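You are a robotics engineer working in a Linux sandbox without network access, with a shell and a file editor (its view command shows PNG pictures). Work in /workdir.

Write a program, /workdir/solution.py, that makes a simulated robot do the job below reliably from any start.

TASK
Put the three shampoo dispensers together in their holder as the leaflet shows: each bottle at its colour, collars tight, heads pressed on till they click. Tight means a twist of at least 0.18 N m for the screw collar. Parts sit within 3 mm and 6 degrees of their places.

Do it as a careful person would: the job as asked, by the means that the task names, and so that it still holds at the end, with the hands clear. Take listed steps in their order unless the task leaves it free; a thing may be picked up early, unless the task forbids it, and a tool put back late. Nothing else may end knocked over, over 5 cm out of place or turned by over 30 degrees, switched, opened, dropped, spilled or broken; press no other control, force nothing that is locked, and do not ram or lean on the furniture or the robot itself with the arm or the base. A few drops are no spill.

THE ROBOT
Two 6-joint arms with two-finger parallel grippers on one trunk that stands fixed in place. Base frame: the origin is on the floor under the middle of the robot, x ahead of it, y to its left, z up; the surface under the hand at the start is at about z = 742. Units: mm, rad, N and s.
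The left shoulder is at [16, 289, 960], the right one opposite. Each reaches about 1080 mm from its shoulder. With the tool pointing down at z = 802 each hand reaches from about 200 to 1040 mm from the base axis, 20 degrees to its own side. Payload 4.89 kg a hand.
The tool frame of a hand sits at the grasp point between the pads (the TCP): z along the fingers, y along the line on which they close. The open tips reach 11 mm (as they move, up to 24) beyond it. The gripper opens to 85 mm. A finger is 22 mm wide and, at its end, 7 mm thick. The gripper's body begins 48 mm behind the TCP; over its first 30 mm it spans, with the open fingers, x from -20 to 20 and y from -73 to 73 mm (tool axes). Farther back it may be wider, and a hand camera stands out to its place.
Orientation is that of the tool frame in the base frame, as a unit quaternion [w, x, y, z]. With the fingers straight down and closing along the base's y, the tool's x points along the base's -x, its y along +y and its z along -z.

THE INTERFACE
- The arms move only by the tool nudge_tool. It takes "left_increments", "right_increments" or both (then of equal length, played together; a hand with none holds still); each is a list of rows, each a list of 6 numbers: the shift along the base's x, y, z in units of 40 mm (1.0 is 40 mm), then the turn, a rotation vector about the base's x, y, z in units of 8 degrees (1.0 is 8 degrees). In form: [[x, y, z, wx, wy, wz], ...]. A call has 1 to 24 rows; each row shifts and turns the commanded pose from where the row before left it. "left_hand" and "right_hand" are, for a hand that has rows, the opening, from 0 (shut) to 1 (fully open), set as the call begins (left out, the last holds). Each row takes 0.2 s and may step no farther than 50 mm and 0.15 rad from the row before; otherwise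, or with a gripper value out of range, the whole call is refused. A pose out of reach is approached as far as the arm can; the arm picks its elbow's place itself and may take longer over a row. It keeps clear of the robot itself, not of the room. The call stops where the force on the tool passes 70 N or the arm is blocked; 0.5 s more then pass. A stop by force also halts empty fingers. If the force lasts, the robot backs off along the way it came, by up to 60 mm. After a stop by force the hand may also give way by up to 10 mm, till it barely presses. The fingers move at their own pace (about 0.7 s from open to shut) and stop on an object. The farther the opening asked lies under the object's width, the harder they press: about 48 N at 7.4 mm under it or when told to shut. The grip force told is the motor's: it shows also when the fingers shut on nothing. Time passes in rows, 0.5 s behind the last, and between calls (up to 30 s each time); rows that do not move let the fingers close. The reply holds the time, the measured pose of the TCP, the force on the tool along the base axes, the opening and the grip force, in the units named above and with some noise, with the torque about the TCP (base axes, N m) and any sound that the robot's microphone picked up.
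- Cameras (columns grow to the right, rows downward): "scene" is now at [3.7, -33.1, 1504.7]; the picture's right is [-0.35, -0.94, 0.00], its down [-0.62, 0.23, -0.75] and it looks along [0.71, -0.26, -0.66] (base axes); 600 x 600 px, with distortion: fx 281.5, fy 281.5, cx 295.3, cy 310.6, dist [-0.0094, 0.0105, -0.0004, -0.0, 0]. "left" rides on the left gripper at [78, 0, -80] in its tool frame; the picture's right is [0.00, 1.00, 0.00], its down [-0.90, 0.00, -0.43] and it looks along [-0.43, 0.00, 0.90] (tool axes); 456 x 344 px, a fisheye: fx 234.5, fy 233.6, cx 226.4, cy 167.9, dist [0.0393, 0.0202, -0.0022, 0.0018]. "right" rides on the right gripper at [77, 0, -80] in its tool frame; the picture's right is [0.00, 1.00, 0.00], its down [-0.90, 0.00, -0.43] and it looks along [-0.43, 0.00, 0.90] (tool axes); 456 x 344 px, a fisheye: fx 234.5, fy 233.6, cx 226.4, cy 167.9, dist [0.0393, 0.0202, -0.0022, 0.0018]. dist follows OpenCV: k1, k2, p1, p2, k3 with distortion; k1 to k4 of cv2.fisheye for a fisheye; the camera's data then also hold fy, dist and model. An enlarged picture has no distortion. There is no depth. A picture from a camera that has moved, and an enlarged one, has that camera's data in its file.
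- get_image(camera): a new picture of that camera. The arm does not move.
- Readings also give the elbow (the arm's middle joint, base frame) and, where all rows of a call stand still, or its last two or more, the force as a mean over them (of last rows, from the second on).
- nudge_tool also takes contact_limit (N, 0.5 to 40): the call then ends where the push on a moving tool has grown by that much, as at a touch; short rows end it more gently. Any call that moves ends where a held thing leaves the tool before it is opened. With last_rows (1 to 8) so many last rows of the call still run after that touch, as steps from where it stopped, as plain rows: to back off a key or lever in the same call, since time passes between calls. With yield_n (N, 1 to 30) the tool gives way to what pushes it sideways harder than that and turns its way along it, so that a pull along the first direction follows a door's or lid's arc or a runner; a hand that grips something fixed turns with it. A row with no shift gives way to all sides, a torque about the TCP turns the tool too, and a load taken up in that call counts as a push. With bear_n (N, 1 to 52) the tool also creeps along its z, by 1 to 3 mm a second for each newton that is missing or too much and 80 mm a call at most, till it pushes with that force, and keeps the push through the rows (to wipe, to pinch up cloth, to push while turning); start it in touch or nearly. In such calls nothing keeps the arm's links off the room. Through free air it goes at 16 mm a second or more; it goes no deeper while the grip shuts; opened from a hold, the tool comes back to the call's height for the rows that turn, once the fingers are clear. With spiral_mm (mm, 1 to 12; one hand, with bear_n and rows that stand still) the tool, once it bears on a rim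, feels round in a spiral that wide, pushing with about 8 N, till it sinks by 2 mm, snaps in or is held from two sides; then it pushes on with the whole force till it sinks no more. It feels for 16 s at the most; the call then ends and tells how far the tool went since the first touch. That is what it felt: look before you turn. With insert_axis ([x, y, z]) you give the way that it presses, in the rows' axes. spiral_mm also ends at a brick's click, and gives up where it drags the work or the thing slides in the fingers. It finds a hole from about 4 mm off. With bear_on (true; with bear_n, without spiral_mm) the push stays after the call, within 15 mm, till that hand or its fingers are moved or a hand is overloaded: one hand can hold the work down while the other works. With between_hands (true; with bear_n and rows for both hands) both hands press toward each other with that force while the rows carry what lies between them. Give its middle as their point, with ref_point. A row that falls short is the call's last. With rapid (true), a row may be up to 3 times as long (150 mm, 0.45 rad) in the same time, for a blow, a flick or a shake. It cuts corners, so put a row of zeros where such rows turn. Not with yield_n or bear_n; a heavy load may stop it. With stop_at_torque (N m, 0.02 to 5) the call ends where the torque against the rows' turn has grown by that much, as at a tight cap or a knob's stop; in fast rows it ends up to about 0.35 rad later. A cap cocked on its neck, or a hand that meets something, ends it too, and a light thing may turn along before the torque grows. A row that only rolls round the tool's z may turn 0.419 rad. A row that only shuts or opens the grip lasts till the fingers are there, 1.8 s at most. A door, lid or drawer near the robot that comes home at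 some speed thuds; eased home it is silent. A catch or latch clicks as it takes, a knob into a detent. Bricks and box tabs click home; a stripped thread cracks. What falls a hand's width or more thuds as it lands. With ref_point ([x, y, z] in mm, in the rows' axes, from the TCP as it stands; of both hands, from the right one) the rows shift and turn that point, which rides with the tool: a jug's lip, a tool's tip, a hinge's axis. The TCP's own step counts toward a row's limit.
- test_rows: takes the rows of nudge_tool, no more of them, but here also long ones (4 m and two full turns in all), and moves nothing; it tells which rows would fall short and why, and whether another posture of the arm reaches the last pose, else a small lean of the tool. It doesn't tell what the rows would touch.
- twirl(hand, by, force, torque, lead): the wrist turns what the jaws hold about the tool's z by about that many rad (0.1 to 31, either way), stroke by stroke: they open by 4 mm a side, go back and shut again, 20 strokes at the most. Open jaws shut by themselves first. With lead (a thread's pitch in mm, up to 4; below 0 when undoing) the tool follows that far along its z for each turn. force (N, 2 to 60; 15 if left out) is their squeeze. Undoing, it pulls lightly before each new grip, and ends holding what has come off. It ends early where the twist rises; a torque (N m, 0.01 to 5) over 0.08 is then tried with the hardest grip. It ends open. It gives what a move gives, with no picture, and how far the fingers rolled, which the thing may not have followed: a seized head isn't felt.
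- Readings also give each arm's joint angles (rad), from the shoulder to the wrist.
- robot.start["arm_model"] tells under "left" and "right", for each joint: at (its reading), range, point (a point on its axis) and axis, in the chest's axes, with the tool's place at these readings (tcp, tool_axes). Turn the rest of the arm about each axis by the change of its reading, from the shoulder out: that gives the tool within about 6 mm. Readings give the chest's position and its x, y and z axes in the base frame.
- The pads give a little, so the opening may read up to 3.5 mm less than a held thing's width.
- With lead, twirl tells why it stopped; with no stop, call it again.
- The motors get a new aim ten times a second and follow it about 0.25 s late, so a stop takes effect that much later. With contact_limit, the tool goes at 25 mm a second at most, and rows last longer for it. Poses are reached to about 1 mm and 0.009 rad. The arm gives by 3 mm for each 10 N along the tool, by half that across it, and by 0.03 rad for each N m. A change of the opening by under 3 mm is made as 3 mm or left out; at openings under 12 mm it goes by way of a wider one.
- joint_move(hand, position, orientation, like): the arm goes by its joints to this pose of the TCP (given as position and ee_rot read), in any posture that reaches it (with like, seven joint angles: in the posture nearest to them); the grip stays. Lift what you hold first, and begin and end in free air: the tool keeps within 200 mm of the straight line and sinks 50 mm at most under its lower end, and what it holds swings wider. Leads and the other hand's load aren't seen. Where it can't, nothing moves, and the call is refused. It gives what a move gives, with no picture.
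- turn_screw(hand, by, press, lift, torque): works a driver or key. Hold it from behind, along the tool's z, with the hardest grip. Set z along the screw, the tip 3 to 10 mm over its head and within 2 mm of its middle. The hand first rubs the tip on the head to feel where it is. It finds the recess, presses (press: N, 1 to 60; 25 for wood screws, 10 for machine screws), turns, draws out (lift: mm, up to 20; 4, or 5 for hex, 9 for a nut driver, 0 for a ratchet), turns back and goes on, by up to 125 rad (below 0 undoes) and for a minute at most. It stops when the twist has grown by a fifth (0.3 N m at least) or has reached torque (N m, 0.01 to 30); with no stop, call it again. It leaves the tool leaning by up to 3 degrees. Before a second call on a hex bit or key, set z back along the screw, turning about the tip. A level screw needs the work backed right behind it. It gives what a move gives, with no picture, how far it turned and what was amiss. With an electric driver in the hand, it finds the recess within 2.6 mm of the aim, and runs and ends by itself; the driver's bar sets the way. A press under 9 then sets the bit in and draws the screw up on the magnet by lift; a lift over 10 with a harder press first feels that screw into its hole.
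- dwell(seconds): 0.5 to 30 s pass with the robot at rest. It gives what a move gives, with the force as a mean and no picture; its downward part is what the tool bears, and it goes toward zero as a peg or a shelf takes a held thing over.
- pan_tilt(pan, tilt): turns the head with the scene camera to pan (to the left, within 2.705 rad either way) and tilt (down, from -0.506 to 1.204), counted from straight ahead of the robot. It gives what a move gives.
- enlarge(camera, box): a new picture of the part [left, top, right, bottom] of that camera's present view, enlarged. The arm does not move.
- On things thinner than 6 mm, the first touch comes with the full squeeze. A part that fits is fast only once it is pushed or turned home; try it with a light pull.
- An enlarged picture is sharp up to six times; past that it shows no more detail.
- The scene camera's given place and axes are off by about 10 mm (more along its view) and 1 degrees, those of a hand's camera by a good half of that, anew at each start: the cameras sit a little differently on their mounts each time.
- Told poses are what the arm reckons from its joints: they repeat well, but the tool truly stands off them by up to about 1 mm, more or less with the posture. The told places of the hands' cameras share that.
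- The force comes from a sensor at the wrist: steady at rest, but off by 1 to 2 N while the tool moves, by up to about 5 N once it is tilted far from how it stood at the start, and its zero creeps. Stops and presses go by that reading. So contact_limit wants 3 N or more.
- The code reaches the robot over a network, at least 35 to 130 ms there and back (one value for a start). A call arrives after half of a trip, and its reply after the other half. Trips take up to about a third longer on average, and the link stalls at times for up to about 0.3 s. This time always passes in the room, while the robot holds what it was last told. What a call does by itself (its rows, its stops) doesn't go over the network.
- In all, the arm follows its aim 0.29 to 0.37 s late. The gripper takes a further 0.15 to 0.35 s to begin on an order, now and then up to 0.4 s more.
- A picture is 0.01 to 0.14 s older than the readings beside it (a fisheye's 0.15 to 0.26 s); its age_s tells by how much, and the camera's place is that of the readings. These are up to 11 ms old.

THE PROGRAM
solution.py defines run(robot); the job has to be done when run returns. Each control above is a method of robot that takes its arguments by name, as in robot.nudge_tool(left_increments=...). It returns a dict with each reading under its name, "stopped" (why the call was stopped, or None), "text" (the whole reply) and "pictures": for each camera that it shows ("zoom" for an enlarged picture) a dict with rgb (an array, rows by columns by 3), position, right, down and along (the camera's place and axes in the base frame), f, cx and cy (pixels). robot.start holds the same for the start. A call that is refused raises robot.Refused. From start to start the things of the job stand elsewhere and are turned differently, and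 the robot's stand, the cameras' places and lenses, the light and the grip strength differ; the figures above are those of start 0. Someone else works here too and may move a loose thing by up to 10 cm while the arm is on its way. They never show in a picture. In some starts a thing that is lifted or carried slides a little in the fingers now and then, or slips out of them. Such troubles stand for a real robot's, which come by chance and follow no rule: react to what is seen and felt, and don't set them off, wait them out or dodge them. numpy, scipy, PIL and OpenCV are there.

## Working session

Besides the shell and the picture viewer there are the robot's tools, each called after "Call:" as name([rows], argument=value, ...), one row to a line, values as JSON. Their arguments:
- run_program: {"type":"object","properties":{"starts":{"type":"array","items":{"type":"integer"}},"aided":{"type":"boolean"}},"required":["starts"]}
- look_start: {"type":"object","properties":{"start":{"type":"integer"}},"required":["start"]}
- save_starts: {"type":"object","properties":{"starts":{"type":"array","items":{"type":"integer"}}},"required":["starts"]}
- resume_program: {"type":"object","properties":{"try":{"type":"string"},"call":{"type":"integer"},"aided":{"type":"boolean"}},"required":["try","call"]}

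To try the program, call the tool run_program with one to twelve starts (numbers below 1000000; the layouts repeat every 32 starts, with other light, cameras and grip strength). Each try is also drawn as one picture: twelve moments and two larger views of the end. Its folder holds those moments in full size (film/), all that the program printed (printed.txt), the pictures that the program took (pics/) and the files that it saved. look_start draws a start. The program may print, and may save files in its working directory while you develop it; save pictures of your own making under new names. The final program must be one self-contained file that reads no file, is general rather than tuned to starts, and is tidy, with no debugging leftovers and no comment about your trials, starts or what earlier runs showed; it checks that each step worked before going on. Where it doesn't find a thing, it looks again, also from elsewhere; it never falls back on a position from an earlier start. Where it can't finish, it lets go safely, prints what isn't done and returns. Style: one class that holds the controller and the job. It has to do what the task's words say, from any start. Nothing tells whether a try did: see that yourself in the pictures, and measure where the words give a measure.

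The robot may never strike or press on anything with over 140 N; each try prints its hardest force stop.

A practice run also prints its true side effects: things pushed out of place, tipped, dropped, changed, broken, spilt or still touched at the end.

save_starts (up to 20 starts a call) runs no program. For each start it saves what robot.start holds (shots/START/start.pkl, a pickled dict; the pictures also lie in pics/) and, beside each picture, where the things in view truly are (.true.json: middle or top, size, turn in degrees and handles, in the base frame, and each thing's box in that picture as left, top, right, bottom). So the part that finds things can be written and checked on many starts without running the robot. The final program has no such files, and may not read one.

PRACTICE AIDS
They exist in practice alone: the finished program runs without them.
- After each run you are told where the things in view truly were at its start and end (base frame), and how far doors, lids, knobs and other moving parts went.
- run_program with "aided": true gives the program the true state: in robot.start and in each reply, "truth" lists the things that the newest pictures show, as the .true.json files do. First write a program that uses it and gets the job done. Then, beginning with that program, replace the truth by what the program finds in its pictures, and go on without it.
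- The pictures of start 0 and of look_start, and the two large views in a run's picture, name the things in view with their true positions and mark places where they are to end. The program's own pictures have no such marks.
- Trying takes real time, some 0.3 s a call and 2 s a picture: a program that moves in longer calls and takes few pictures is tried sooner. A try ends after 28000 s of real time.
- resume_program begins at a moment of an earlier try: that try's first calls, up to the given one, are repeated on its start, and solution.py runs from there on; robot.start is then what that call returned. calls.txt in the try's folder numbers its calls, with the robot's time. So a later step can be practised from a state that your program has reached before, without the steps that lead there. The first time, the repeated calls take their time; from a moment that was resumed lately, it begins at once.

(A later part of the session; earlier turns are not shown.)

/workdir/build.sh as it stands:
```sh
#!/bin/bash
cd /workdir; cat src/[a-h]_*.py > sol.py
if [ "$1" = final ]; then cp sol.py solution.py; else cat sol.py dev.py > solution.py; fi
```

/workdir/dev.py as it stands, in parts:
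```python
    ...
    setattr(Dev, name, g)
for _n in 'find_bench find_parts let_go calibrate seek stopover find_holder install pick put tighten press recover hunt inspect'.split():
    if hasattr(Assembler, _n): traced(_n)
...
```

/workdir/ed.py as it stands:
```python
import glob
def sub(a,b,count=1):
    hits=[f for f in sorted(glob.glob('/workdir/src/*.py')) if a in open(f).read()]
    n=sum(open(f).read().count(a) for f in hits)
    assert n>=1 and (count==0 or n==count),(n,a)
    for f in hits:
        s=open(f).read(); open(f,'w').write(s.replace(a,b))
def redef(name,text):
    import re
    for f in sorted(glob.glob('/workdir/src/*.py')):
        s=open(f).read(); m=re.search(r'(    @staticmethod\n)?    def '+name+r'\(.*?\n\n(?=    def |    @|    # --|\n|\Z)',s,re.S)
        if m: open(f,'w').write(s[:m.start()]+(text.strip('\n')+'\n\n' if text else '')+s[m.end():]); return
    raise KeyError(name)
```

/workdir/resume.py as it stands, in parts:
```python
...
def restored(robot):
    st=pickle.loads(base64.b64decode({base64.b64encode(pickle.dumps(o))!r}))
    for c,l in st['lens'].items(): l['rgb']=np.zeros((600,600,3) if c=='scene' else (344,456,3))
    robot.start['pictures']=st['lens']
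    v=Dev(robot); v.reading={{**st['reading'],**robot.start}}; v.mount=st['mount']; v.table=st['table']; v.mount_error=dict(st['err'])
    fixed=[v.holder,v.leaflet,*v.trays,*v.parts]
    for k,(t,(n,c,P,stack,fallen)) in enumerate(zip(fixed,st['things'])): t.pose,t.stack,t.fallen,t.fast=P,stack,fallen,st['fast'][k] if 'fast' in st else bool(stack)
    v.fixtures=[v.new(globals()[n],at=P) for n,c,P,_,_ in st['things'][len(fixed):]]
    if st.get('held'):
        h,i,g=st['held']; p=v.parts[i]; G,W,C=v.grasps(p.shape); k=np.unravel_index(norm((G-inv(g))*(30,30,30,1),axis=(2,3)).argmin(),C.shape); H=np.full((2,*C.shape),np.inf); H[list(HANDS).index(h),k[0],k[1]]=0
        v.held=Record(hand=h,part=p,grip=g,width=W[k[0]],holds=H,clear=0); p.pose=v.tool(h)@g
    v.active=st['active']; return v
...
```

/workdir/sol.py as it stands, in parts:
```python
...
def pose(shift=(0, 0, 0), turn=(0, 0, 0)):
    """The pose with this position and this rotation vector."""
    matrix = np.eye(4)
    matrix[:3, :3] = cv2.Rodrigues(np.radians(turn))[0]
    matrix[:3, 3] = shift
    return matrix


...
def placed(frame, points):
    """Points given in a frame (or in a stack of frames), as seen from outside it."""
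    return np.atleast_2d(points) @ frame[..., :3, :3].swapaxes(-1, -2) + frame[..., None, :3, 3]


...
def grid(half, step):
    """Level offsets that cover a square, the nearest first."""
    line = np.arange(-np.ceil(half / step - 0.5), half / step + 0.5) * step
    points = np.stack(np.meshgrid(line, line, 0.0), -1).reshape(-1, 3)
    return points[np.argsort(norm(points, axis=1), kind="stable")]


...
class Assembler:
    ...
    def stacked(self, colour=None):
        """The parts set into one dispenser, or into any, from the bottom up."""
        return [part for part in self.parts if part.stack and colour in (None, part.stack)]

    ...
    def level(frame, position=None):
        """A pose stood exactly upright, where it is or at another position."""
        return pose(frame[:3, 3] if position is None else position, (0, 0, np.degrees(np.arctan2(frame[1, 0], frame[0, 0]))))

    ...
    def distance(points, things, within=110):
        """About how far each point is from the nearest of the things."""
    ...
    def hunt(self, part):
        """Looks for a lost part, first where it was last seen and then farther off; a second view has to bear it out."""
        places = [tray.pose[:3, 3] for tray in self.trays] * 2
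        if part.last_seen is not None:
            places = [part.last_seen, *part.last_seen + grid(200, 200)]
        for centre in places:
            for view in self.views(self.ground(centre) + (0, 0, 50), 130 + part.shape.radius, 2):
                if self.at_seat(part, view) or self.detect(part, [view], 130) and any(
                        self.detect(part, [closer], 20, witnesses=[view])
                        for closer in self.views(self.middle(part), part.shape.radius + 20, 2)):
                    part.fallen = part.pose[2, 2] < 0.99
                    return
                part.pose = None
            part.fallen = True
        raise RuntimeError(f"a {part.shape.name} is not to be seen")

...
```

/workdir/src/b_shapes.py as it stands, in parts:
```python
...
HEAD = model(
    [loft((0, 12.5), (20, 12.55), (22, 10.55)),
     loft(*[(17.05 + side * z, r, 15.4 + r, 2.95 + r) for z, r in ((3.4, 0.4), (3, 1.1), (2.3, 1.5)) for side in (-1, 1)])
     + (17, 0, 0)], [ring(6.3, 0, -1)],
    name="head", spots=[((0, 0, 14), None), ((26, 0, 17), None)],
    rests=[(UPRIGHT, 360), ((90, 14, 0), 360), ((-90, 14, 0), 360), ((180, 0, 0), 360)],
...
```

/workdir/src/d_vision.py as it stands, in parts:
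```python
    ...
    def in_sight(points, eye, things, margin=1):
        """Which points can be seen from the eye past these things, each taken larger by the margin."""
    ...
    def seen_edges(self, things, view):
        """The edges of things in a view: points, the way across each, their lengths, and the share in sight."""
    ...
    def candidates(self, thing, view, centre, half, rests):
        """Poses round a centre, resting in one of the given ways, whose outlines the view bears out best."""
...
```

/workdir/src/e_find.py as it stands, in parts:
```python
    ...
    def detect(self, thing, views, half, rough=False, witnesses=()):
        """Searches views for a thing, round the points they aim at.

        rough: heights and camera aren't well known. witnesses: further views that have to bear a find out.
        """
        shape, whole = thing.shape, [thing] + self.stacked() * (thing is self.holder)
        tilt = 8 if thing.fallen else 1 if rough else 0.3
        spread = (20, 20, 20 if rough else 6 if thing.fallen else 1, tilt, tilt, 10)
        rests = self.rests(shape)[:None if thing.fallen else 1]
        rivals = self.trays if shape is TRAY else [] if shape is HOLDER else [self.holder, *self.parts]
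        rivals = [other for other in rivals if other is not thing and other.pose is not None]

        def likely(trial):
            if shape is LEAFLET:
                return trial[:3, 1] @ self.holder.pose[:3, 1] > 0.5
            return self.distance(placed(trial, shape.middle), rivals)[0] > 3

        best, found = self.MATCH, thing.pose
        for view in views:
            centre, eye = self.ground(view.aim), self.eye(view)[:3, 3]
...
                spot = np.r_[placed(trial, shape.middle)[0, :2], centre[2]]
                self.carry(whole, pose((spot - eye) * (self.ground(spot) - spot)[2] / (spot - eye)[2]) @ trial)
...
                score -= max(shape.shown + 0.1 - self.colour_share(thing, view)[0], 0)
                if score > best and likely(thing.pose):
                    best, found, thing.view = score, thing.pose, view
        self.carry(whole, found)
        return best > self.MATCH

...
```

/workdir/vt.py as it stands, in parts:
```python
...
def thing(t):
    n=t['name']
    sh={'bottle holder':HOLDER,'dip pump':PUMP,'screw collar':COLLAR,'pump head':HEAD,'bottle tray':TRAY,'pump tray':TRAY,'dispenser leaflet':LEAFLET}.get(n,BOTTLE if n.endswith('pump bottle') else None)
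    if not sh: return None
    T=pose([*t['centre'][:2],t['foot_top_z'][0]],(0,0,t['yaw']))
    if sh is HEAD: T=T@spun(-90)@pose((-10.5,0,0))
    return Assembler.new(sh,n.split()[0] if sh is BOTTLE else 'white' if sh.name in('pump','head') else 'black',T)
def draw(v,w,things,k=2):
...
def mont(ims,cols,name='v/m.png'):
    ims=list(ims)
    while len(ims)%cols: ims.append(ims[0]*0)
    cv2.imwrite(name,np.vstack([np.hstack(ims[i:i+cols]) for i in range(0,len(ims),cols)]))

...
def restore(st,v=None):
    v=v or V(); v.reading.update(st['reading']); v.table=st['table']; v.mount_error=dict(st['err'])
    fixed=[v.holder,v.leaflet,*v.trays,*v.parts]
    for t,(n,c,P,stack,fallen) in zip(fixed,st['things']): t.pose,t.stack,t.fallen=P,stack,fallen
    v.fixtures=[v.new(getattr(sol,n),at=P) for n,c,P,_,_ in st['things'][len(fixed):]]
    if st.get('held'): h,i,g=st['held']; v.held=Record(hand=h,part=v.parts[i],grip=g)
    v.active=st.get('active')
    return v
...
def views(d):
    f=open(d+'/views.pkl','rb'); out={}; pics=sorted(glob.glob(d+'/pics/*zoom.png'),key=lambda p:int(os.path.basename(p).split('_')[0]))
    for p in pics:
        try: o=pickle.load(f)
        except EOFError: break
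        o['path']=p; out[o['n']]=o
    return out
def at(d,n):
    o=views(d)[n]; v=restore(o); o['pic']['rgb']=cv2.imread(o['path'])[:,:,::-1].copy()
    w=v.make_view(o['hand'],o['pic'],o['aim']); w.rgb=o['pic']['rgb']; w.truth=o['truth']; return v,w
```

```bash
cd /workdir && python - <<'EOF'
from ed import *
sub('''                    part.fallen = part.pose[2, 2] < 0.99
                    return''','''                    part.fallen = part.pose[2, 2] < 0.99
                    part.pose = part.pose if part.fallen else self.level(part.pose)
                    return''')
EOF
sed -i 's/v.grasps(p.shape)/v.grasps(p)/; s/holds=H,clear=0)/holds=H,clear=0,attempts=0)/' resume.py; sed -i "s/tighten press recover/tighten press aim recover/" dev.py; sed -i "/^traced('aim')/d" faults.py; grep -n "^ *458" runs/025_start7/calls.txt | cut -c1-150;  python resume.py 25 7 501; grep -n "^ *501" runs/025_start7/calls.txt | cut -c1-150
```

```text
458:458 873.9 s enlarge
501:501 939.5 s enlarge
```

Call:
resume_program(try="runs/025_start7", call=501, aided=true)

```text
start 7: the program ran to its end; ended at 1090 s after 90 calls; force stops 0; side effects: none; picture: runs/026_start7/film.png
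truly, at the start (base frame, mm): bottle holder middle [817.0, -14.0, 760.0], turned 102.0 degrees; pink pump bottle middle [797.0, -257.0, 806.0], turned 106.0 degrees; dip pump middle [717.0, 175.0, 816.0], turned 102.0 degrees; blue pump bottle middle [865.0, -355.0, 806.0], turned 95.0 degrees; dip pump middle [701.0, 248.0, 816.0], turned 102.0 degrees; yellow pump bottle middle [949.0, -228.0, 806.0], turned 111.0 degrees; dip pump middle [686.0, 321.0, 816.0], turned 102.0 degrees; screw collar middle [800.0, 192.0, 753.0], turned -78.0 degrees; pump head middle [884.0, 210.0, 755.0], turned 102.0 degrees; screw collar middle [784.0, 266.0, 753.0], turned -78.0 degrees; pump head middle [868.0, 284.0, 755.0], turned 102.0 degrees; screw collar middle [769.0, 339.0, 753.0], turned -78.0 degrees; pump head middle [853.0, 357.0, 755.0], turned 102.0 degrees; dispenser leaflet middle [559.0, -48.0, 873.0], turned 99.0 degrees; bottle tray middle [892.0, -292.0, 747.0], turned 102.0 degrees; pump tray middle [779.0, 265.0, 770.0], turned 102.0 degrees
truly, at the end (base frame, mm): bottle holder middle [817.0, -14.0, 760.0], turned 102.0 degrees; pink pump bottle middle [834.0, -95.0, 812.0], turned 101.0 degrees; dip pump middle [800.0, 66.0, 834.0], turned 102.0 degrees; blue pump bottle middle [817.0, -15.0, 812.0], turned 101.0 degrees; dip pump middle [817.0, -15.0, 834.0], turned 90.0 degrees; yellow pump bottle middle [800.0, 66.0, 812.0], turned 101.0 degrees; dip pump middle [834.0, -94.0, 834.0], turned 94.0 degrees; screw collar middle [800.0, 66.0, 870.0], turned -88.0 degrees; pump head middle [845.0, -92.0, 904.0], turned 102.0 degrees; screw collar middle [817.0, -15.0, 870.0], turned -91.0 degrees; pump head middle [828.0, -12.0, 904.0], turned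 103.0 degrees; screw collar middle [834.0, -95.0, 870.0], turned -89.0 degrees; pump head middle [811.0, 68.0, 904.0], turned 103.0 degrees
```

```bash
cd /workdir && W=200 ./lg 26 7 0 32; ./tr 26; python resume.py 25 11 609 2>&1 | tail -1; tail -3 runs/025_start11/calls.txt; grep -a "fit" runs/025_start11/log.txt | tail -1 | cut -c1-100
```

```text
 0 940 > press head [0s cpu 1]
 1 941 ~ l 3 [1.5 -0.5 -10.2 0.1 0.1 -0] _hand=0 p [799.8 66 999.4] F [-0.5 -0.5 1.1] T [0.11, -0.1, 0.03] w 0.0 g 35.4 
 2 941 fit holder 12 [2] 0.84 share 0.38 moved [-0.3 -0.1 -0.1] [0 0 0] [816.5 -14.6 760] yaw 101.7 tilt 0.0 ERR [-0.5 -0.6 -0] true yaw 102.0 tilt 0
 2 941 fit bottle 4 [2] 0.81 share 0.30 moved [0 -0 -0] [0 0 0.4] [799.8 65.7 811.8] yaw 9.7 tilt 0.0 ERR [-0.2 -0.3 -0.2] true yaw 100.0 tilt 0
 2 941 fit head 1 [2] 0.79 share 0.88 moved [-0 -0 -0] [0.5 -0.4 -0.2] [799.8 65.6 903.5] yaw 12.0 tilt 0.3 ERR [0 -0.2 -0.5] true yaw 103.0 tilt 1
 3 946 ~ l 4 [-0.1 -0.5 -56.5 0.1 0.1 -0] contact_limit=8 p [799.8 65.1 943] F [-0.5 -0.9 1.3] T [0.14, -0.09, 0.02] w 0.0 g 35.8 
 4 946 ~ l 1 [0 0.2 -2 0 0 0] p [800 65.9 941] F [-0.2 -0.7 1.4] T [0.11, -0.04, 0.01] w 0.0 g 35.4 
 5 948 ~ l 1 [-0.1 -0.2 -2 0 0 0] p [799.8 64.9 939.1] F [-0.3 -1.1 1] T [0.16, -0.04, 0.02] w 0.0 g 35.1 
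 6 948 ~ l 1 [0 0.3 -2 0 0 0] p [800.2 65.7 938.6] F [-0.2 -1.7 3.8] T [0.19, -0.02, 0.0] w 0.0 g 33.9 
 7 950 ~ l 1 [-0.2 -0.1 -2 0 0 0] p [800 65.5 938.4] F [0.2 -1.3 8.3] T [0.14, -0.08, 0.0] w 0.0 g 34.0 
 8 950 ~ l 1 [-0.1 0 -2 0 0 0] p [800.2 65.2 938.3] F [0.3 -1.1 11.8] T [0.2, 0.04, 0.0] w 0.0 g 34.1 
 9 951 ~ l 1 [-0.2 0.2 -2 0 0 0] p [800.1 65.2 938.2] F [0.3 -0.9 13.1] T [0.2, -0.02, 0.0] w 0.0 g 33.5 
 10 952 ~ l 1 [-0.2 0.2 -2 0 0 0] p [800 65 938] F [-0.4 -0.4 17.1] T [0.15, 0.01, 0.01] w 0.0 g 33.8 
 11 953 ~ l 1 [-0.1 0.3 -2 0 0 0] p [800.1 65.3 938] F [-0.7 -2.6 19.7] T [0.26, -0.03, 0.01] w 0.0 g 33.9 
 12 954 ~ l 1 [-0.2 0.2 -2 0 0 0] p [800.1 65.5 937.9] F [-0.6 -2.3 22.5] T [0.19, 0.04, 0.01] w 0.0 g 33.5 
 13 955 ~ l 1 [-0.2 0.1 -2 0 0 0] p [799.5 65.6 938.1] F [0.2 -3.2 28.2] T [0.1, -0.04, 0.01] w 0.0 g 34.1 
 14 956 ~ l 1 [0.1 0.1 -2 0 0 0] p [799.7 65.6 938] F [-1.2 -2.3 29.8] T [0.22, -0.01, -0.02] w 0.0 g 34.1 
 15 957 ~ l 1 [-0 0.1 -2 0 0 0] p [799.8 65.6 937.9] F [-4.2 -2.8 39.5] T [-0.06, 0.06, 0.01] w 0.0 g 34.2 
 16 958 ~ l 1 [-0.1 0.1 -2 0 0 0] p [799.6 65.7 937.9] F [-1.8 -3 38.1] T [0.13, -0.11, 0.01] w 0.0 g 33.8 
 17 959 ~ l 1 [-0 0 -2 0 0 0] p [799.7 65.6 937.8] F [-4.3 -1.2 43.5] T [0.17, -0.01, 0.05] w 0.0 g 34.1 
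 18 960 ~ l 1 [-0.1 0.1 -2 0 0 0] p [799.6 65.6 937.8] F [-2.1 -1.2 42.7] T [0.09, -0.03, 0.03] w 0.0 g 33.8 
 19 961 ~ l 1 [-0.1 0.1 -2 0 0 0] p [799.6 65.5 937.7] F [-2.5 -1.1 48.8] T [0.08, 0.12, 0.02] w 0.0 g 33.5 
 20 962 ~ l 1 [-0.1 0.2 -2 0 0 0] p [799.6 65.5 937.7] F [-4.1 -0.6 54] T [0.02, 0.11, 0.01] w 0.0 g 34.2 
 21 963 ~ l 1 [-0.1 0.1 -2 0 0 0] p [799.6 65.4 937.6] F [-3.9 -0.1 54.9] T [0.07, 0.14, 0.03] w 0.0 g 33.6 
 22 964 ~ l 1 [-0.1 0.2 -2 0 0 0] p [799.7 65.5 937.6] F [-5.7 -2.6 62.4] T [-0.1, 0.18, 0.02] w 0.0 g 34.0 
 23 966 ~ l 7 [0 0 38 0 0 0] p [797.9 67.4 942.2] F [0.5 -0.5 0.8] T [0.08, 0.06, 0.0] w 0.0 g 35.3 
 24 967 ~ l 1 [0 0 0 0 0 0] _hand=0 p [798 67.7 942.2] F [0.2 -0.9 0.4] T [0.2, 0.08, 0.0] w 0.0 g 35.7 
 25 970 ~ l 7 [0.4 -0 60 0 0 0] p [798.5 67.5 1002.4] F [-0.6 -0.6 1] T [0.11, -0.06, -0.02] w 0.0 g 35.4 
 26 970 fit head 1 [26] 0.80 share 0.88 moved [0.5 0.5 -0.2] [-0.7 0.5 0.5] [800.2 66.1 903] yaw 12.5 tilt 0.5 ERR [-0.5 0.3 -1.1] true yaw 103.0 tilt 0
 26 970 > install [71s cpu 3]
 26 970 > stopover head [71s cpu 3]
 26 970 > pick head [75s cpu 7]
 27 977 ~ l 9 [40 167.7 -176.8 -0.9 -0.8 -20.1] _hand=60 p [838.2 235.2 826.2] F [-0.3 -0.4 1.1] T [0.09, -0.09, 0.01] w 60.8 g 0.0 
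 28 977 fit head 1 [28] 0.88 share 1.00 moved [-0.2 -0 -0.1] [0.6 0.1 0.4] [840.8 245.1 757.3] yaw -79.6 tilt 90.1 ERR [-0.4 0.1 0.7] true yaw -79.0 tilt 90
 29 978 ~ l 1 [0.4 -0.9 -7.4 0.6 0.1 0.4] p [838.9 233.9 818.4] F [-0.5 -0.8 1.3] T [0.14, -0.08, 0.01] w 60.8 g 0.1 
 30 981 ~ l 3 [-0.2 0.2 -49.6 0.2 0.2 -0.1] contact_limit=8 p [839.1 234.4 769.2] F [-0.1 -1.3 1.1] T [0.19, -0.02, 0.02] w 60.8 g 0.1 
 31 981 fit head 1 [31] 0.86 share 1.00 moved [0.1 0.3 -0.5] [-0 -0.1 0.1] [840.9 245.4 756.9] yaw -79.5 tilt 90.3 ERR [-0.3 0.4 0.2] true yaw -79.0 tilt 90
 32 984 ~ l 1 [0 0 0 0 0 0] _hand=38 p [839 234.5 769.3] F [-0.5 -0.8 0.9] T [0.14, -0.08, 0.02] w 46.4 g 43.2 
7: 
KeyError: 609
555 1054.1 s nudge_tool
556 1054.2 s enlarge
557 1089.3 s nudge_tool
 556  1054   fit head 1 [556] 0.73 share 1.00 moved [ 0.6  0.2 -0.2] [0.3 1.  0.1] [861.  -52.1 906.
```

```bash
cd /workdir && cat > x_fast.py <<'EOF'

def run(robot):
    v=restored(robot); v.raise_hands=v.find_bench=v.find_parts=v.calibrate=lambda *a:None
    for p in v.stacked(): p.fast=True
    v.run()
EOF
python resume.py 25 11 556 x_fast.py; W=190 ./lg 26 7 32 70 '~'
```

```text
 33 986 > put [92s cpu 7]
 35 990 fit head 1 [35] 0.84 share 0.82 moved [0.4 -0 -0] [0 0 -0.4] [837.7 238.5 785.9] yaw 179.7 tilt 90.1 ERR [0.6 -0.4 0.3] true yaw -179.0 tilt 90
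 35 990 fit head 1 [35] 0.85 share 0.82 moved [0 -0.1 -0.1] [0.2 0.2 -0.1] [837.8 238.5 785.8] yaw 179.6 tilt 89.9 ERR [0.6 -0.5 0.2] true yaw -179.0 tilt 90
 41 999 fit head 1 [41] 0.88 share 1.00 moved [0.3 0.5 -0.2] [0 -0.6 -0.5] [838.1 239.4 756.9] yaw 179.5 tilt 90.0 ERR [-0 -0.5 0.3] true yaw 180.0 tilt 90
 41 999 > install [107s cpu 8]
 41 999 > pick head [107s cpu 8]
 44 1007 fit head 1 [44] 0.84 share 1.00 moved [-0.7 0.2 -0.2] [-0.4 -0 0.1] [837.5 239.6 756.7] yaw 179.7 tilt 90.4 ERR [-0.7 -0.4 0] true yaw 180.0 tilt 90
 47 1012 fit head 1 [47] 0.85 share 1.00 moved [0.5 0.4 0.3] [0.2 -0.4 -0] [837.9 240 756.9] yaw 179.6 tilt 90.1 ERR [-0.2 0 0.2] true yaw 180.0 tilt 90
 49 1016 > put blue [124s cpu 9]
 52 1024 fit head 1 [52] 0.79 share 0.84 moved [0 0.3 -0.5] [-0 -0 0.2] [816.7 -14.6 955.4] yaw 11.9 tilt 0.3 ERR [-0 -0.5 0.3] true yaw 103.0 tilt 0
 52 1024 fit head 1 [52] 0.80 share 0.84 moved [0 -0 -0] [-0 -0.1 0.2] [816.7 -14.6 955.4] yaw 12.1 tilt 0.3 ERR [-0 -0.4 0.4] true yaw 103.0 tilt 0
 53 1024 fit holder 12 [53] 0.71 share 0.43 moved [0.7 0 0] [0 0 0] [817.2 -14.6 760] yaw 101.7 tilt 0.0 ERR [0.2 -0.6 0] true yaw 102.0 tilt 0
 53 1024 fit bottle 3 [53] 0.75 share 0.32 moved [-0 0 -0] [-0 0 -0.1] [817 -14.4 811.9] yaw 9.3 tilt 0.0 ERR [-0 -0.4 -0.1] true yaw 99.0 tilt 0
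 59 1035 fit head 1 [59] 0.89 share 1.00 moved [-0.1 0.3 0.3] [0.3 -0.3 0.9] [817.2 -14.1 910.7] yaw 12.6 tilt 0.4 ERR [-0.6 0.2 0.8] true yaw 103.0 tilt 0
 59 1035 > press head [158s cpu 11]
 61 1037 fit holder 13 [61] 0.70 share 0.46 moved [0.1 -0.1 0.2] [0 0 0.1] [817.3 -14.6 760.2] yaw 101.8 tilt 0.0 ERR [0.3 -0.6 0.2] true yaw 102.0 tilt 0
 61 1037 fit bottle 4 [61] 0.71 share 0.36 moved [-0 0 -0] [-0 0 0.4] [817 -14.4 812.1] yaw 9.7 tilt 0.0 ERR [0 -0.4 0.1] true yaw 100.0 tilt 0
 61 1037 fit head 1 [61] 0.77 share 1.00 moved [0.1 0 -0.2] [0.6 -0 -0] [817.4 -14.5 910.7] yaw 13.1 tilt 0.6 ERR [-0.4 -0.1 0.7] true yaw 103.0 tilt 0
```

Call:
resume_program(try="runs/025_start11", call=556, aided=true)

```text
start 11: the program ran to its end; ended at 1315 s after 83 calls; force stops 0; side effects: none; picture: runs/027_start11/film.png
truly, at the start (base frame, mm): bottle holder middle [864.0, 29.0, 763.0], turned -93.0 degrees; pink pump bottle middle [946.0, 271.0, 809.0], turned -89.0 degrees; dip pump middle [938.0, -197.0, 819.0], turned -94.0 degrees; blue pump bottle middle [907.0, 383.0, 809.0], turned -100.0 degrees; dip pump middle [933.0, -272.0, 819.0], turned -94.0 degrees; yellow pump bottle middle [791.0, 285.0, 809.0], turned -84.0 degrees; dip pump middle [928.0, -347.0, 819.0], turned -94.0 degrees; screw collar middle [853.0, -192.0, 756.0], turned 86.0 degrees; pump head middle [767.0, -186.0, 758.0], turned -94.0 degrees; screw collar middle [848.0, -266.0, 756.0], turned 86.0 degrees; pump head middle [762.0, -261.0, 758.0], turned -94.0 degrees; screw collar middle [843.0, -341.0, 756.0], turned 86.0 degrees; pump head middle [757.0, -336.0, 758.0], turned -94.0 degrees; bottle tray middle [864.0, 331.0, 750.0], turned -93.0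 degrees; pump tray middle [853.0, -267.0, 772.0], turned -94.0 degrees
truly, at the end (base frame, mm): bottle holder middle [864.0, 29.0, 763.0], turned -93.0 degrees; pink pump bottle middle [868.0, 111.0, 815.0], turned -95.0 degrees; dip pump middle [865.0, 29.0, 837.0], turned -135.0 degrees; blue pump bottle middle [865.0, 30.0, 815.0], turned -94.0 degrees; dip pump middle [868.0, 111.0, 837.0], turned -97.0 degrees; yellow pump bottle middle [861.0, -52.0, 815.0], turned -94.0 degrees; dip pump middle [861.0, -52.0, 837.0], turned -102.0 degrees; screw collar middle [865.0, 30.0, 873.0], turned 76.0 degrees; pump head middle [854.0, 29.0, 906.0], turned -93.0 degrees; screw collar middle [861.0, -52.0, 873.0], turned 69.0 degrees; pump head middle [850.0, -52.0, 906.0], turned -93.0 degrees; screw collar middle [868.0, 111.0, 873.0], turned 72.0 degrees; pump head middle [839.0, 374.0, 758.0], turned 5.0 degrees
Trying again: a head slipped out of the fingers.
Trying again: a head slipped out of the fingers.
Trying again: no hand can take a head from where it is.
Trying again: no hand can take a head from where it is.
Trying again: no hand can take a head from where it is.
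Trying again: no hand can take a head from where it is.
Trying again: no hand can take a head from where it is.
Trying again: no hand can take a head from where it is.
Trying again: no hand can take a head from where it is.
Trying again: no hand can take a head from where it is.
Giving up: no hand can take a head from where it is.
Not done on the pink dispenser: head.
```

```bash
cd /workdir && W=185 ./lg 27 11 0 84 'share 0.00\|no hand\|> install' | cut -c1-185 | awk '/~/ {sub(/ F \[.*\] T \[[^]]*\]/,"")} {print}' | head -110
```

```text
 0 1054 > stopover head [0s cpu 1]
 0 1054 > pick head [5s cpu 6]
 1 1062 ~ r 11 [-33.8 -310.4 -184.1 13 -8.9 54.5] _hand=60 p [818.8 -365.3 828.7] w 60.2 g 0.0 
 2 1062 fit head 1 [2] 0.81 share 1.00 moved [-0.3 -0.1 -0.3] [-0.2 0.1 0.2] [817.8 -335.9 758.3] yaw -4.3 tilt 179.8 ERR [-0.7 -0.7 0.2] true yaw -94.0 tilt 180
 3 1063 ~ r 1 [1.5 4.3 -9.3 -0.5 0.2 -0] p [820 -360.8 819.3] w 60.2 g 0.0 
 4 1066 ~ r 3 [7.2 19.8 -45.2 0.2 -0.3 0] contact_limit=8 p [827.4 -341.4 774.4] w 60.2 g 0.0 
 5 1066 fit head 1 [5] 0.69 share 1.00 moved [-0.1 0.3 0] [0.2 -0.1 -0] [817.7 -335.5 758.3] yaw -4.4 tilt 179.7 ERR [-0.8 -0.3 0.3] true yaw -94.0 tilt 180
 6 1069 ~ r 1 [0 0 0 0 0 0] _hand=38 p [827.3 -341.4 774.5] w 46.4 g 40.8 
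 7 1069 ~ r 7 [0 0 72 0 0 0] p [827.6 -341.1 781.6] w 38.1 g 0.1 !! stopped in row 1 (right hand): the held thing left the tool
 7 1069 !! TROUBLE a head slipped out of the fingers
 7 1069 > hunt head [16s cpu 6]
 8 1072 ~ r 9 [-9 20.3 250.8 -36.4 6.4 18.9] _hand=85 p [818.8 -320.8 1032.3] w 85.1 g 0.0 
 9 1072 detect head [9] .93 .74 .64 .54 [824.1 -337.4 760.3] yaw 7.8 tilt 176.8 ERR [-0.5 0 2.4] true yaw -81.0 tilt 180
 10 1078 ~ r 7 [5.4 123.8 -82.6 -32.8 0.9 1.1] _hand=85 p [824.4 -196.7 950] w 85.1 g 0.0 
 11 1078 detect head [11] .85 .64 .63 .62 [824.2 -337.3 757.5] yaw 9.2 tilt 179.9 ERR [-0.4 0.4 -0.4] true yaw -81.0 tilt 180
 11 1078 > stopover head [27s cpu 12]
 11 1078 > pick head [32s cpu 16]
 12 1088 ~ r 14 [6.3 -179.1 -127.6 78.3 -6.1 -17] _hand=60 p [829.9 -376.1 822.5] w 60.5 g 0.0 
 13 1088 fit head 1 [13] 0.78 share 1.00 moved [-0.3 0.1 1] [0.3 0.3 -0.2] [823.9 -337.2 758.5] yaw 9.1 tilt 179.8 ERR [-0.7 0.4 0.5] true yaw -81.0 tilt 180
 14 1089 ~ r 1 [1.2 5.8 -7.6 0.1 0.2 -0.4] p [831.3 -370.8 814.6] w 60.5 g 0.0 
 15 1092 ~ r 3 [2.7 29.1 -40.5 0.2 -0.2 0.1] contact_limit=8 p [834 -341.3 774.3] w 60.5 g 0.0 
 16 1092 fit head 1 [16] 0.76 share 1.00 moved [-0.1 0.5 0.2] [0.3 -0.1 -0] [823.9 -336.7 758.7] yaw 9.0 tilt 179.6 ERR [-0.8 1 0.7] true yaw -81.0 tilt 180
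 17 1095 ~ r 1 [0 0 0 0 0 0] _hand=38 p [833.9 -341.5 774.4] w 46.4 g 41.5 
 18 1097 ~ r 7 [0 0 72 0 0 0] p [833.6 -341.3 845.6] w 46.4 g 41.4 
 18 1097 > put [44s cpu 17]
 19 1103 ~ r 24 [-109.6 263.2 -57.2 26.7 126.4 -120.5] p [724.4 -78 788.7] w 46.4 g 41.7 
 20 1104 ~ r 1 [0 0 0 0 0 0] p [724.5 -78.2 788.9] w 46.4 g 41.6 
 21 1104 fit head 1 [21] 0.75 share 0.86 moved [0 0.5 0.1] [0 0 -0.8] [734.8 -61.9 785.3] yaw 179.5 tilt 89.7 ERR [0.6 0.2 -0.3] true yaw -178.0 tilt 89
 21 1104 fit head 1 [21] 0.77 share 0.86 moved [-0 0 0] [0.4 0.2 0.2] [734.8 -61.8 785.3] yaw 179.7 tilt 89.4 ERR [0.6 0.2 -0.2] true yaw -178.0 tilt 89
 22 1106 ~ r 3 [-0.3 -0.6 -0.6 -0.3 0.1 0.4] p [724.5 -78.2 788.9] w 46.4 g 41.4 
 23 1107 ~ r 2 [-0.3 -0.6 -9.6 -0.3 0.1 0.4] contact_limit=6 p [723.5 -79.1 778.5] w 46.4 g 41.6 
 24 1108 ~ r 2 [0.7 0.3 0.8 0 0 0] p [724.6 -79.1 779.7] w 46.4 g 40.9 
 25 1110 ~ r 3 [0 0 -21.4 0 0 0] contact_limit=6 p [724.7 -78.7 765.2] w 46.4 g 41.2 !! stopped in row 3 (right hand): the force on the tool chang
 26 1111 ~ r 1 [0 0 0 0 0 0] _hand=58 p [724.8 -78.8 765.4] w 58.2 g 0.0 
 27 1113 ~ r 6 [1.3 -48.9 34.8 0 0 0] p [725.4 -127.3 800.1] w 58.2 g 0.1 
 28 1113 fit head 1 [28] 0.68 share 1.00 moved [-1.6 2.9 -0.1] [0.2 -0.1 2.4] [732.7 -59.5 755.5] yaw -177.6 tilt 89.9 ERR [0.5 0.1 -0.1] true yaw -177.0 tilt 90
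 28 1113 > pick head [60s cpu 17]
 29 1118 ~ r 16 [-4.4 116.1 10.8 -88.2 -1.5 17.9] _hand=60 p [721.3 -11.6 810.8] w 58.2 g 0.2 
 30 1118 fit head 1 [30] 0.85 share 1.00 moved [0.3 -0.3 0.2] [-0.6 -0.3 0.1] [733 -59.8 755.7] yaw -177.3 tilt 90.4 ERR [0.8 -0.2 0.1] true yaw -177.0 tilt 90
 31 1119 ~ r 1 [-0.1 -5.1 -0.5 -0.3 -0.5 0.2] p [721.1 -16.6 810.8] w 58.2 g 0.1 
 32 1122 ~ r 4 [0.9 -29.1 -41.2 -0.4 0.1 0.2] contact_limit=8 p [721.9 -45.8 769.2] w 58.2 g 0.2 
 33 1122 fit head 1 [33] 0.85 share 1.00 moved [-0.2 -0.5 0.1] [0.1 0.3 -0.1] [732.8 -60.2 755.8] yaw -177.5 tilt 90.4 ERR [0.6 -0.7 0.2] true yaw -177.0 tilt 90
 34 1124 ~ r 1 [0 0 0 0 0 0] _hand=38 p [721.9 -45.6 769.4] w 46.4 g 42.2 
 35 1127 ~ r 7 [0 0 72 0 0 0] p [721.7 -45.6 841.5] w 46.4 g 41.9 
 35 1127 > put pink [71s cpu 18]
 36 1131 ~ r 15 [88.2 53.2 132.4 90.4 9.8 -5.7] p [809.8 7.3 974.5] w 46.4 g 41.9 
 37 1131 fit head 1 [37] 0.76 share 0.91 moved [0.4 0.6 0.1] [0 0 0.6] [817.6 23.4 959.6] yaw 177.8 tilt 0.1 ERR [0.1 -0.2 -0.4] true yaw -92.0 tilt 0
 37 1131 fit head 1 [37] 0.79 share 0.90 moved [0 0.1 -0.1] [0.3 0.1 0.1] [817.6 23.5 959.5] yaw 177.9 tilt 0.3 ERR [0.1 -0.1 -0.5] true yaw -92.0 tilt 0
 38 1131 fit holder 12 [38] 0.75 share 0.13 moved [-0.6 -0.2 0] [0 0 0.2] [864.3 29.5 763.1] yaw -92.7 tilt 0.0 ERR [0.3 0.5 0.1] true yaw -93.0 tilt 0
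 38 1131 fit bottle 3 [38] 0.73 share 0.26 moved [-0 -0 0] [-0 0 0.7] [868.1 111.5 815] yaw -4.6 tilt 0.0 ERR [0.1 0.5 0] true yaw -95.0 tilt 0
 39 1134 ~ r 5 [50.9 87.9 -25.7 0.1 -0.1 -0.5] p [861 95.5 948.1] w 38.1 g 0.1 !! heard: thud | stopped in row 5 (right hand): the held thing left 
 39 1134 !! TROUBLE a head slipped out of the fingers
 39 1134 > hunt head [80s cpu 20]
 40 1136 ~ r 6 [7.9 -124.4 34.4 -9.7 -0.7 -11.4] _hand=85 p [868.9 -29.2 982.8] w 85.1 g 0.1 
 41 1136 fit head 1 [41] 0.10 share 1.00 moved [0 0 0] [0 0 0] [868.6 111.2 906.9] yaw 177.3 tilt 0.0 ERR [4.1 82.7 0.9] true yaw -93.0 tilt 1
 41 1136 detect head [41] 0.00 0.00 0.00 0.00 none
 42 1145 ~ r 24 [-124.6 200.6 -91.7 -64.2 -69 139.5] _hand=85 p [744 171.4 891.3] w 85.1 g 0.0 
 43 1149 ~ r 14 [-23.6 25.8 64.1 -66.3 -5.8 62.3] _hand=85 p [720.2 197.2 954.8] w 85.1 g 0.1 
 44 1149 fit head 1 [44] 0.19 share 1.00 moved [0 0 0] [0 0 0] [868.6 111.2 906.9] yaw 177.3 tilt 0.0 ERR [4.1 82.7 0.9] true yaw -93.0 tilt 1
 44 1149 detect head [44] .40 .30 .21 .19 none
 45 1159 ~ r 24 [85.9 -107.6 -27.6 100.8 -1.6 -108.7] _hand=85 p [806.4 89.6 927.4] w 85.1 g 0.1 
 46 1165 ~ r 24 [35.5 -79.9 76.8 56.4 43.3 -100.4] _hand=85 p [842.5 9.9 1004.2] w 85.1 g 0.1 
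 47 1165 fit head 1 [47] 0.24 share 1.00 moved [0 0 0] [0 0 0] [868.6 111.2 906.9] yaw 177.3 tilt 0.0 ERR [4.1 82.7 0.9] true yaw -93.0 tilt 1
 47 1165 detect head [47] .52 .47 .37 .36 [995.2 201.4 758.5] yaw 172.6 tilt 101.4 ERR [146 -171.2 -2] true yaw 5.0 tilt 180
 48 1174 ~ r 22 [-435.2 -295.9 471.1 -44.8 -19.8 97.3] p [406.8 -285.6 1474.8] w 85.1 g 0.1 
 49 1180 ~ l 22 [531.1 -50.8 -489.9 -40.1 -5.1 145] _hand=85 p [938.5 235.2 983.8] w 85.1 g 0.0 
 50 1180 detect head [50] .25 .25 .25 .23 [995.2 201.4 758.5] yaw 172.6 tilt 101.4 ERR [146 -171.2 -2] true yaw 5.0 tilt 180
 51 1183 ~ l 5 [-63.5 36.6 -35.6 -9.7 -17.4 0] _hand=85 p [874.8 272.1 948.7] w 85.1 g 0.0 
 52 1183 detect head [52] .24 .22 .22 .20 [995.2 201.4 758.5] yaw 172.6 tilt 101.4 ERR [146 -171.2 -2] true yaw 5.0 tilt 180
 53 1191 ~ l 24 [29 -76.8 16.8 79.2 -22.1 -106.9] _hand=85 p [904.4 195.3 965.7] w 85.1 g 0.0 
 54 1196 ~ l 24 [-33.3 -76 48.6 56 1.4 -128] _hand=85 p [870 119.3 1014.2] w 85.1 g 0.1 
 55 1198 ~ l 7 [-13.6 -13.7 13.8 9 4.1 -28] _hand=85 p [856.5 105.5 1027.9] w 85.1 g 0.0 
 56 1198 fit head 1 [56] 0.15 share 1.00 moved [0 0 0] [0 0 0] [868.6 111.2 906.9] yaw 177.3 tilt 0.0 ERR [4.1 82.7 0.9] true yaw -93.0 tilt 1
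 56 1198 detect head [56] .47 .45 .45 .45 none
 57 1204 ~ l 9 [-126.8 -193.1 -45.2 8.3 -31.8 -29.6] _hand=85 p [729.8 -87.3 983.3] w 85.1 g 0.0 
 58 1204 detect head [58] .60 .57 .55 .47 [804.5 -47.5 753.6] yaw -89.1 tilt 80.4 ERR [-45.3 -5.6 -155.1] true yaw -93.0 tilt 0
 59 1210 ~ l 7 [61.3 40.7 5.2 0.1 32.8 0.3] _hand=85 p [791.6 -47 988.5] w 85.1 g 0.1 
 60 1210 detect head [60] .25 .22 .19 .19 [804.5 -47.5 753.6] yaw -89.1 tilt 80.4 ERR [-45.3 -5.6 -155.1] true yaw -93.0 tilt 0
 61 1216 ~ l 24 [-46.5 57.8 -14.8 -32 13.7 132] _hand=85 p [744.6 11.2 972.9] w 85.1 g 0.1 
 62 1218 ~ l 2 [0 0 0 0 0 0] _hand=85 p [744.7 10.8 973] w 85.1 g 0.1 
 63 1218 detect head [63] .23 .19 .17 .16 [804.5 -47.5 753.6] yaw -89.1 tilt 80.4 ERR [-45.3 -5.6 -155.1] true yaw -93.0 tilt 0
 64 1224 ~ l 22 [-337.4 275.2 502.3 5 11.6 44.6] p [406.9 285.9 1475.6] w 85.1 g 0.0 
 65 1229 ~ r 22 [462 25.9 -519.6 50 42.4 -78.7] _hand=85 p [869.5 -260 956.2] w 85.1 g 0.0 
 66 1229 detect head [66] .51 .50 .46 .44 none
 67 1236 ~ r 12 [-234.2 313.4 62.9 -32.1 3.5 -26.9] _hand=85 p [634.8 53.6 1018.8] w 85.1 g 0.0 
 68 1236 detect head [68] .51 .50 .50 .49 none
 69 1242 ~ r 7 [-10.2 -107.4 -63.6 28 -11.3 13.6] _hand=85 p [624.6 -53.9 955.1] w 85.1 g 0.0 
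 70 1242 detect head [70] .45 .43 .41 .36 none
 71 1248 ~ r 11 [345 66.2 27.4 -9.4 3.9 -29.8] _hand=85 p [969.7 12.7 982.5] w 85.1 g 0.1 
 72 1248 detect head [72] .66 .66 .63 .62 [1051.7 68.8 755.9] yaw -93.3 tilt 98.6 ERR [197.1 29.8 -153.1] true yaw -93.0 tilt 1
 73 1257 ~ r 24 [-562.4 -298.7 492.8 -70 1.1 119.7] p [407.1 -286.6 1475.8] w 85.1 g 0.2 
 74 1263 ~ l 23 [531.2 -152.5 -523.9 -6.7 -24.9 -29.3] _hand=85 p [938.2 133.4 951.4] w 85.1 g 0.1 
 75 1263 detect head [75] .40 .29 .27 .27 [1051.7 68.8 755.9] yaw -93.3 tilt 98.6 ERR [197.1 29.8 -153.1] true yaw -93.0 tilt 1
 76 1266 ~ l 6 [-17.2 -65.5 0.3 0.5 -0.1 29.9] _hand=85 p [920.7 68 952.4] w 85.1 g 0.2 
 77 1266 detect head [77] .43 .40 .39 .38 [1051.7 68.8 755.9] yaw -93.3 tilt 98.6 ERR [197.1 29.8 -153.1] true yaw -93.0 tilt 1
 78 1273 ~ l 24 [75.2 117.9 51.6 -78.8 27.7 114.3] _hand=85 p [996.1 186.2 1003.2] w 85.1 g 0.0 
 79 1274 ~ l 2 [0 0 0 0 0 0] _hand=85 p [996.5 186.1 1003.2] w 85.1 g 0.0 
 80 1274 detect head [80] .84 .73 .69 .69 [1058.6 189 756.2] yaw -94.6 tilt 93.0 ERR [218.8 -195 -4.7] true yaw 5.0 tilt 180
 81 1279 ~ l 4 [-10.9 77.2 -36 0.1 0.1 0.3] _hand=85 p [984.7 263.4 966.6] w 85.1 g 0.0 
 82 1279 detect head [82] .81 .54 .50 .48 [1059.1 174.4 746.5] yaw -91.0 tilt 81.1 ERR [204.9 135.2 -162.1] true yaw -93.0 tilt 1
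 82 1279 > stopover head [213s cpu 66]
 82 1279 > stopover head [217s cpu 70]
 82 1279 > stopover head [221s cpu 75]
 82 1279 > stopover head [225s cpu 79]
 82 1279 > stopover head [230s cpu 83]
 82 1279 > stopover head [234s cpu 88]
 82 1279 > stopover head [239s cpu 92]
 82 1279 > stopover head [243s cpu 97]
 82 1279 > stopover head [248s cpu 101]
 82 1279 > let_go [252s cpu 106]
```

```bash
cd /workdir && export OMP_NUM_THREADS=1 OPENBLAS_NUM_THREADS=1; ls runs/027_start11/pics | head -5; python - <<'EOF'
from vt import *
ims=[]
d='runs/027_start11'; Vs=views(d); ns=sorted(Vs)
for n in [47,58,72,80]:
    v,w=at(d,n); v2=restore(Vs[ns[ns.index(n)+1]]); p=[p for p in v2.parts if p.shape is HEAD and not p.stack][0]
    print(v2.seen_edges([p],w)[3])
    ims.append(cv2.resize(draw(v2,w,[p]),(600,600),interpolation=cv2.INTER_AREA))
mont(ims,2)
EOF
```

```text
610_zoom.json
610_zoom.png
612_zoom.json
612_zoom.png
615_zoom.json
0.7949313038334294
0.9132051395950966
0.6945457005511418
0.7141319687694031
```

View /workdir/v/m.png

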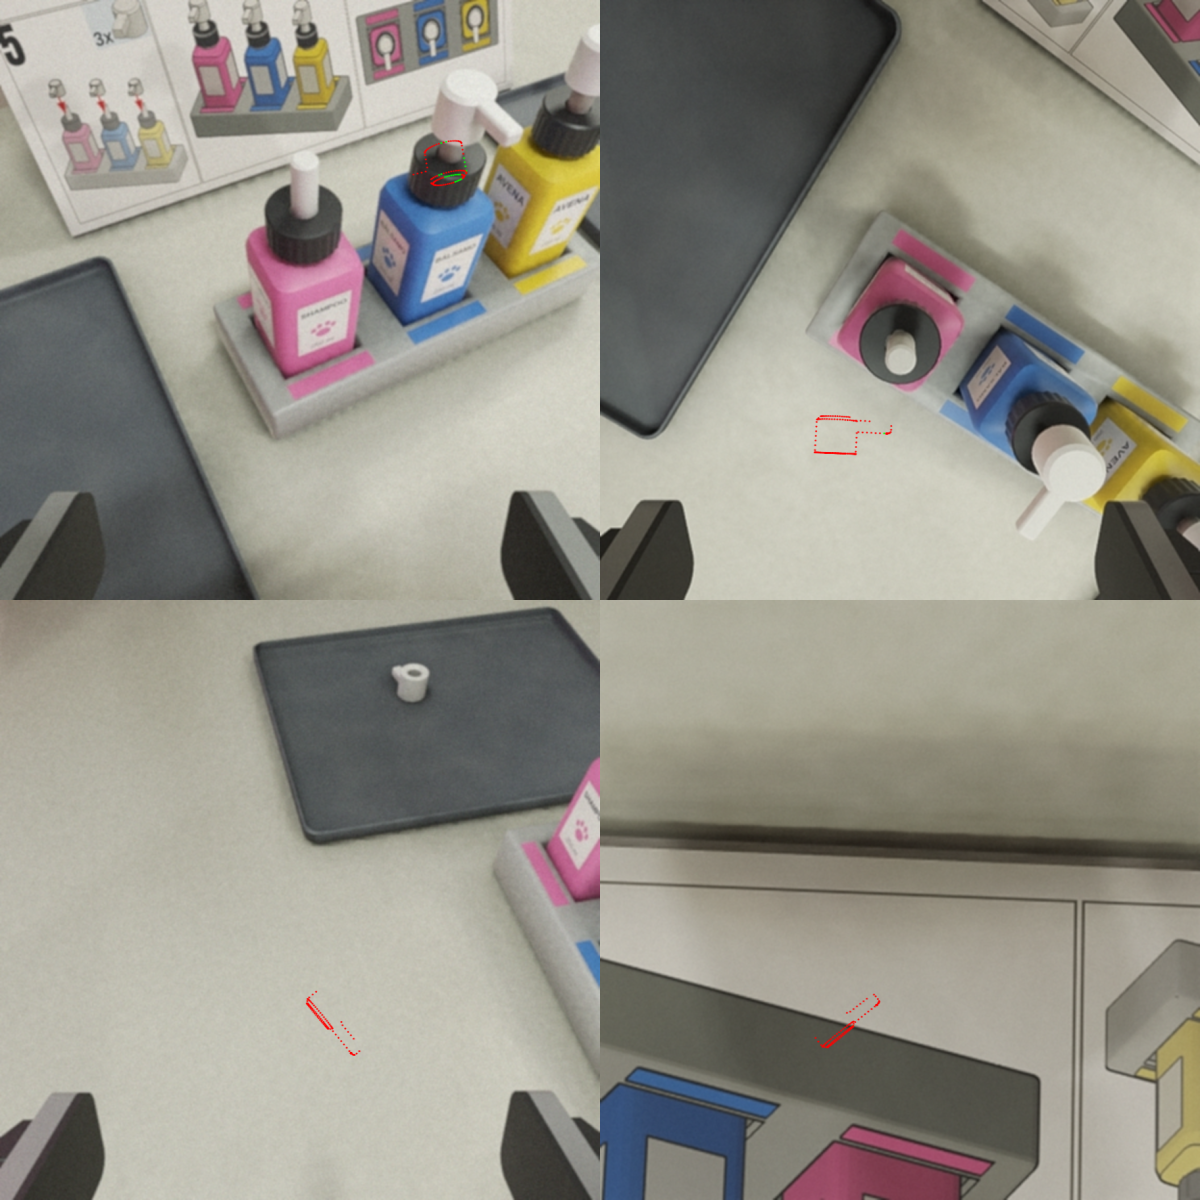

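```bash
cd /workdir && python - <<'EOF'
from ed import *
sub('''        places = [tray.pose[:3, 3] for tray in self.trays] * 2
        if part.last_seen is not None:
            places = [part.last_seen, *part.last_seen + grid(200, 200)]
''','''        places = [tray.pose[:3, 3] for tray in self.trays]
        if part.last_seen is not None:
            places = [part.last_seen, part.last_seen, *places, *part.last_seen + grid(200, 200)[1:]]
''')
sub('''            return self.distance(placed(trial, shape.middle), rivals)[0] > 3
''','''            middle = placed(trial, shape.middle)
            if thing.fallen and not self.in_sight(middle, eye, [self.leaflet, self.holder])[0]:
                return False
            return self.distance(middle, rivals)[0] > 3
''')
sub('def likely(trial):','def likely(trial, eye):')
sub('''            for trial in islice(filter(likely, self.candidates(thing, view, centre, half, rests)), 4 + 4 * len(rests)):
''','''            trials = (trial for trial in self.candidates(thing, view, centre, half, rests) if likely(trial, eye))
            for trial in islice(trials, 4 + 4 * len(rests)):
''')
sub('likely(thing.pose):','likely(thing.pose, eye):')
EOF
python resume.py 25 11 556 x_fast.py; cat src/e_find.py | head -36
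```

```text
    # ---------------------------------------------------------------- finding things

    def detect(self, thing, views, half, rough=False, witnesses=()):
        """Searches views for a thing, round the points they aim at.

        rough: heights and camera aren't well known. witnesses: further views that have to bear a find out.
        """
        shape, whole = thing.shape, [thing] + self.stacked() * (thing is self.holder)
        tilt = 8 if thing.fallen else 1 if rough else 0.3
        spread = (20, 20, 20 if rough else 6 if thing.fallen else 1, tilt, tilt, 10)
        rests = self.rests(shape)[:None if thing.fallen else 1]
        rivals = self.trays if shape is TRAY else [] if shape is HOLDER else [self.holder, *self.parts]
        rivals = [other for other in rivals if other is not thing and other.pose is not None]

        def likely(trial, eye):
            if shape is LEAFLET:
                return trial[:3, 1] @ self.holder.pose[:3, 1] > 0.5
            middle = placed(trial, shape.middle)
            if thing.fallen and not self.in_sight(middle, eye, [self.leaflet, self.holder])[0]:
                return False
            return self.distance(middle, rivals)[0] > 3

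        best, found = self.MATCH, thing.pose
        for view in views:
            centre, eye = self.ground(view.aim), self.eye(view)[:3, 3]
            trials = (trial for trial in self.candidates(thing, view, centre, half, rests) if likely(trial, eye))
            for trial in islice(trials, 4 + 4 * len(rests)):
                spot = np.r_[placed(trial, shape.middle)[0, :2], centre[2]]
                self.carry(whole, pose((spot - eye) * (self.ground(spot) - spot)[2] / (spot - eye)[2]) @ trial)
                score = self.fit(whole, [view, *witnesses], spread) - max(0.6 - self.seen_edges(whole, view)[3], 0)
                score -= max(shape.shown + 0.1 - self.colour_share(thing, view)[0], 0)
                if score > best and likely(thing.pose, eye):
                    best, found, thing.view = score, thing.pose, view
        self.carry(whole, found)
        return best > self.MATCH
```

Call:
resume_program(try="runs/025_start11", call=556, aided=true)

```text
start 11: the program ran to its end; ended at 1205 s after 81 calls; force stops 0; side effects: none; picture: runs/028_start11/film.png
truly, at the start (base frame, mm): bottle holder middle [864.0, 29.0, 763.0], turned -93.0 degrees; pink pump bottle middle [946.0, 271.0, 809.0], turned -89.0 degrees; dip pump middle [938.0, -197.0, 819.0], turned -94.0 degrees; blue pump bottle middle [907.0, 383.0, 809.0], turned -100.0 degrees; dip pump middle [933.0, -272.0, 819.0], turned -94.0 degrees; yellow pump bottle middle [791.0, 285.0, 809.0], turned -84.0 degrees; dip pump middle [928.0, -347.0, 819.0], turned -94.0 degrees; screw collar middle [853.0, -192.0, 756.0], turned 86.0 degrees; pump head middle [767.0, -186.0, 758.0], turned -94.0 degrees; screw collar middle [848.0, -266.0, 756.0], turned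 86.0 degrees; pump head middle [762.0, -261.0, 758.0], turned -94.0 degrees; screw collar middle [843.0, -341.0, 756.0], turned 86.0 degrees; pump head middle [757.0, -336.0, 758.0], turned -94.0 degrees; bottle tray middle [864.0, 331.0, 750.0], turned -93.0 degrees; pump tray middle [853.0, -267.0, 772.0], turned -94.0 degrees
truly, at the end (base frame, mm): bottle holder middle [864.0, 29.0, 763.0], turned -93.0 degrees; pink pump bottle middle [869.0, 112.0, 815.0], turned -94.0 degrees; dip pump middle [865.0, 29.0, 837.0], turned -135.0 degrees; blue pump bottle middle [865.0, 30.0, 815.0], turned -94.0 degrees; dip pump middle [869.0, 111.0, 837.0], turned -95.0 degrees; yellow pump bottle middle [861.0, -52.0, 815.0], turned -94.0 degrees; dip pump middle [861.0, -52.0, 837.0], turned -102.0 degrees; screw collar middle [865.0, 30.0, 873.0], turned 76.0 degrees; pump head middle [854.0, 29.0, 906.0], turned -93.0 degrees; screw collar middle [861.0, -52.0, 873.0], turned 69.0 degrees; pump head middle [850.0, -52.0, 907.0], turned -93.0 degrees; screw collar middle [869.0, 112.0, 873.0], turned 73.0 degrees; pump head middle [858.0, 112.0, 906.0], turned -92.0 degrees
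Trying again: a head slipped out of the fingers.
Trying again: the fingers did not close properly on a head.
```

```bash
cd /workdir && python - <<'EOF'
from ed import *
sub('''        places = [tray.pose[:3, 3] for tray in self.trays]
        if part.last_seen is not None:
            places = [part.last_seen, part.last_seen, *places, *part.last_seen + grid(200, 200)[1:]]
        for centre in places:
''','''        trays = [tray.pose[:3, 3] for tray in self.trays]
        likeliest = trays if part.last_seen is None else [part.last_seen]
        for centre in likeliest + trays + [place + offset for offset in grid(200, 200) for place in likeliest]:
''')
EOF
./build.sh && cat faults.py >> solution.py && python -c "import solution"
```

```text
(no output)
```

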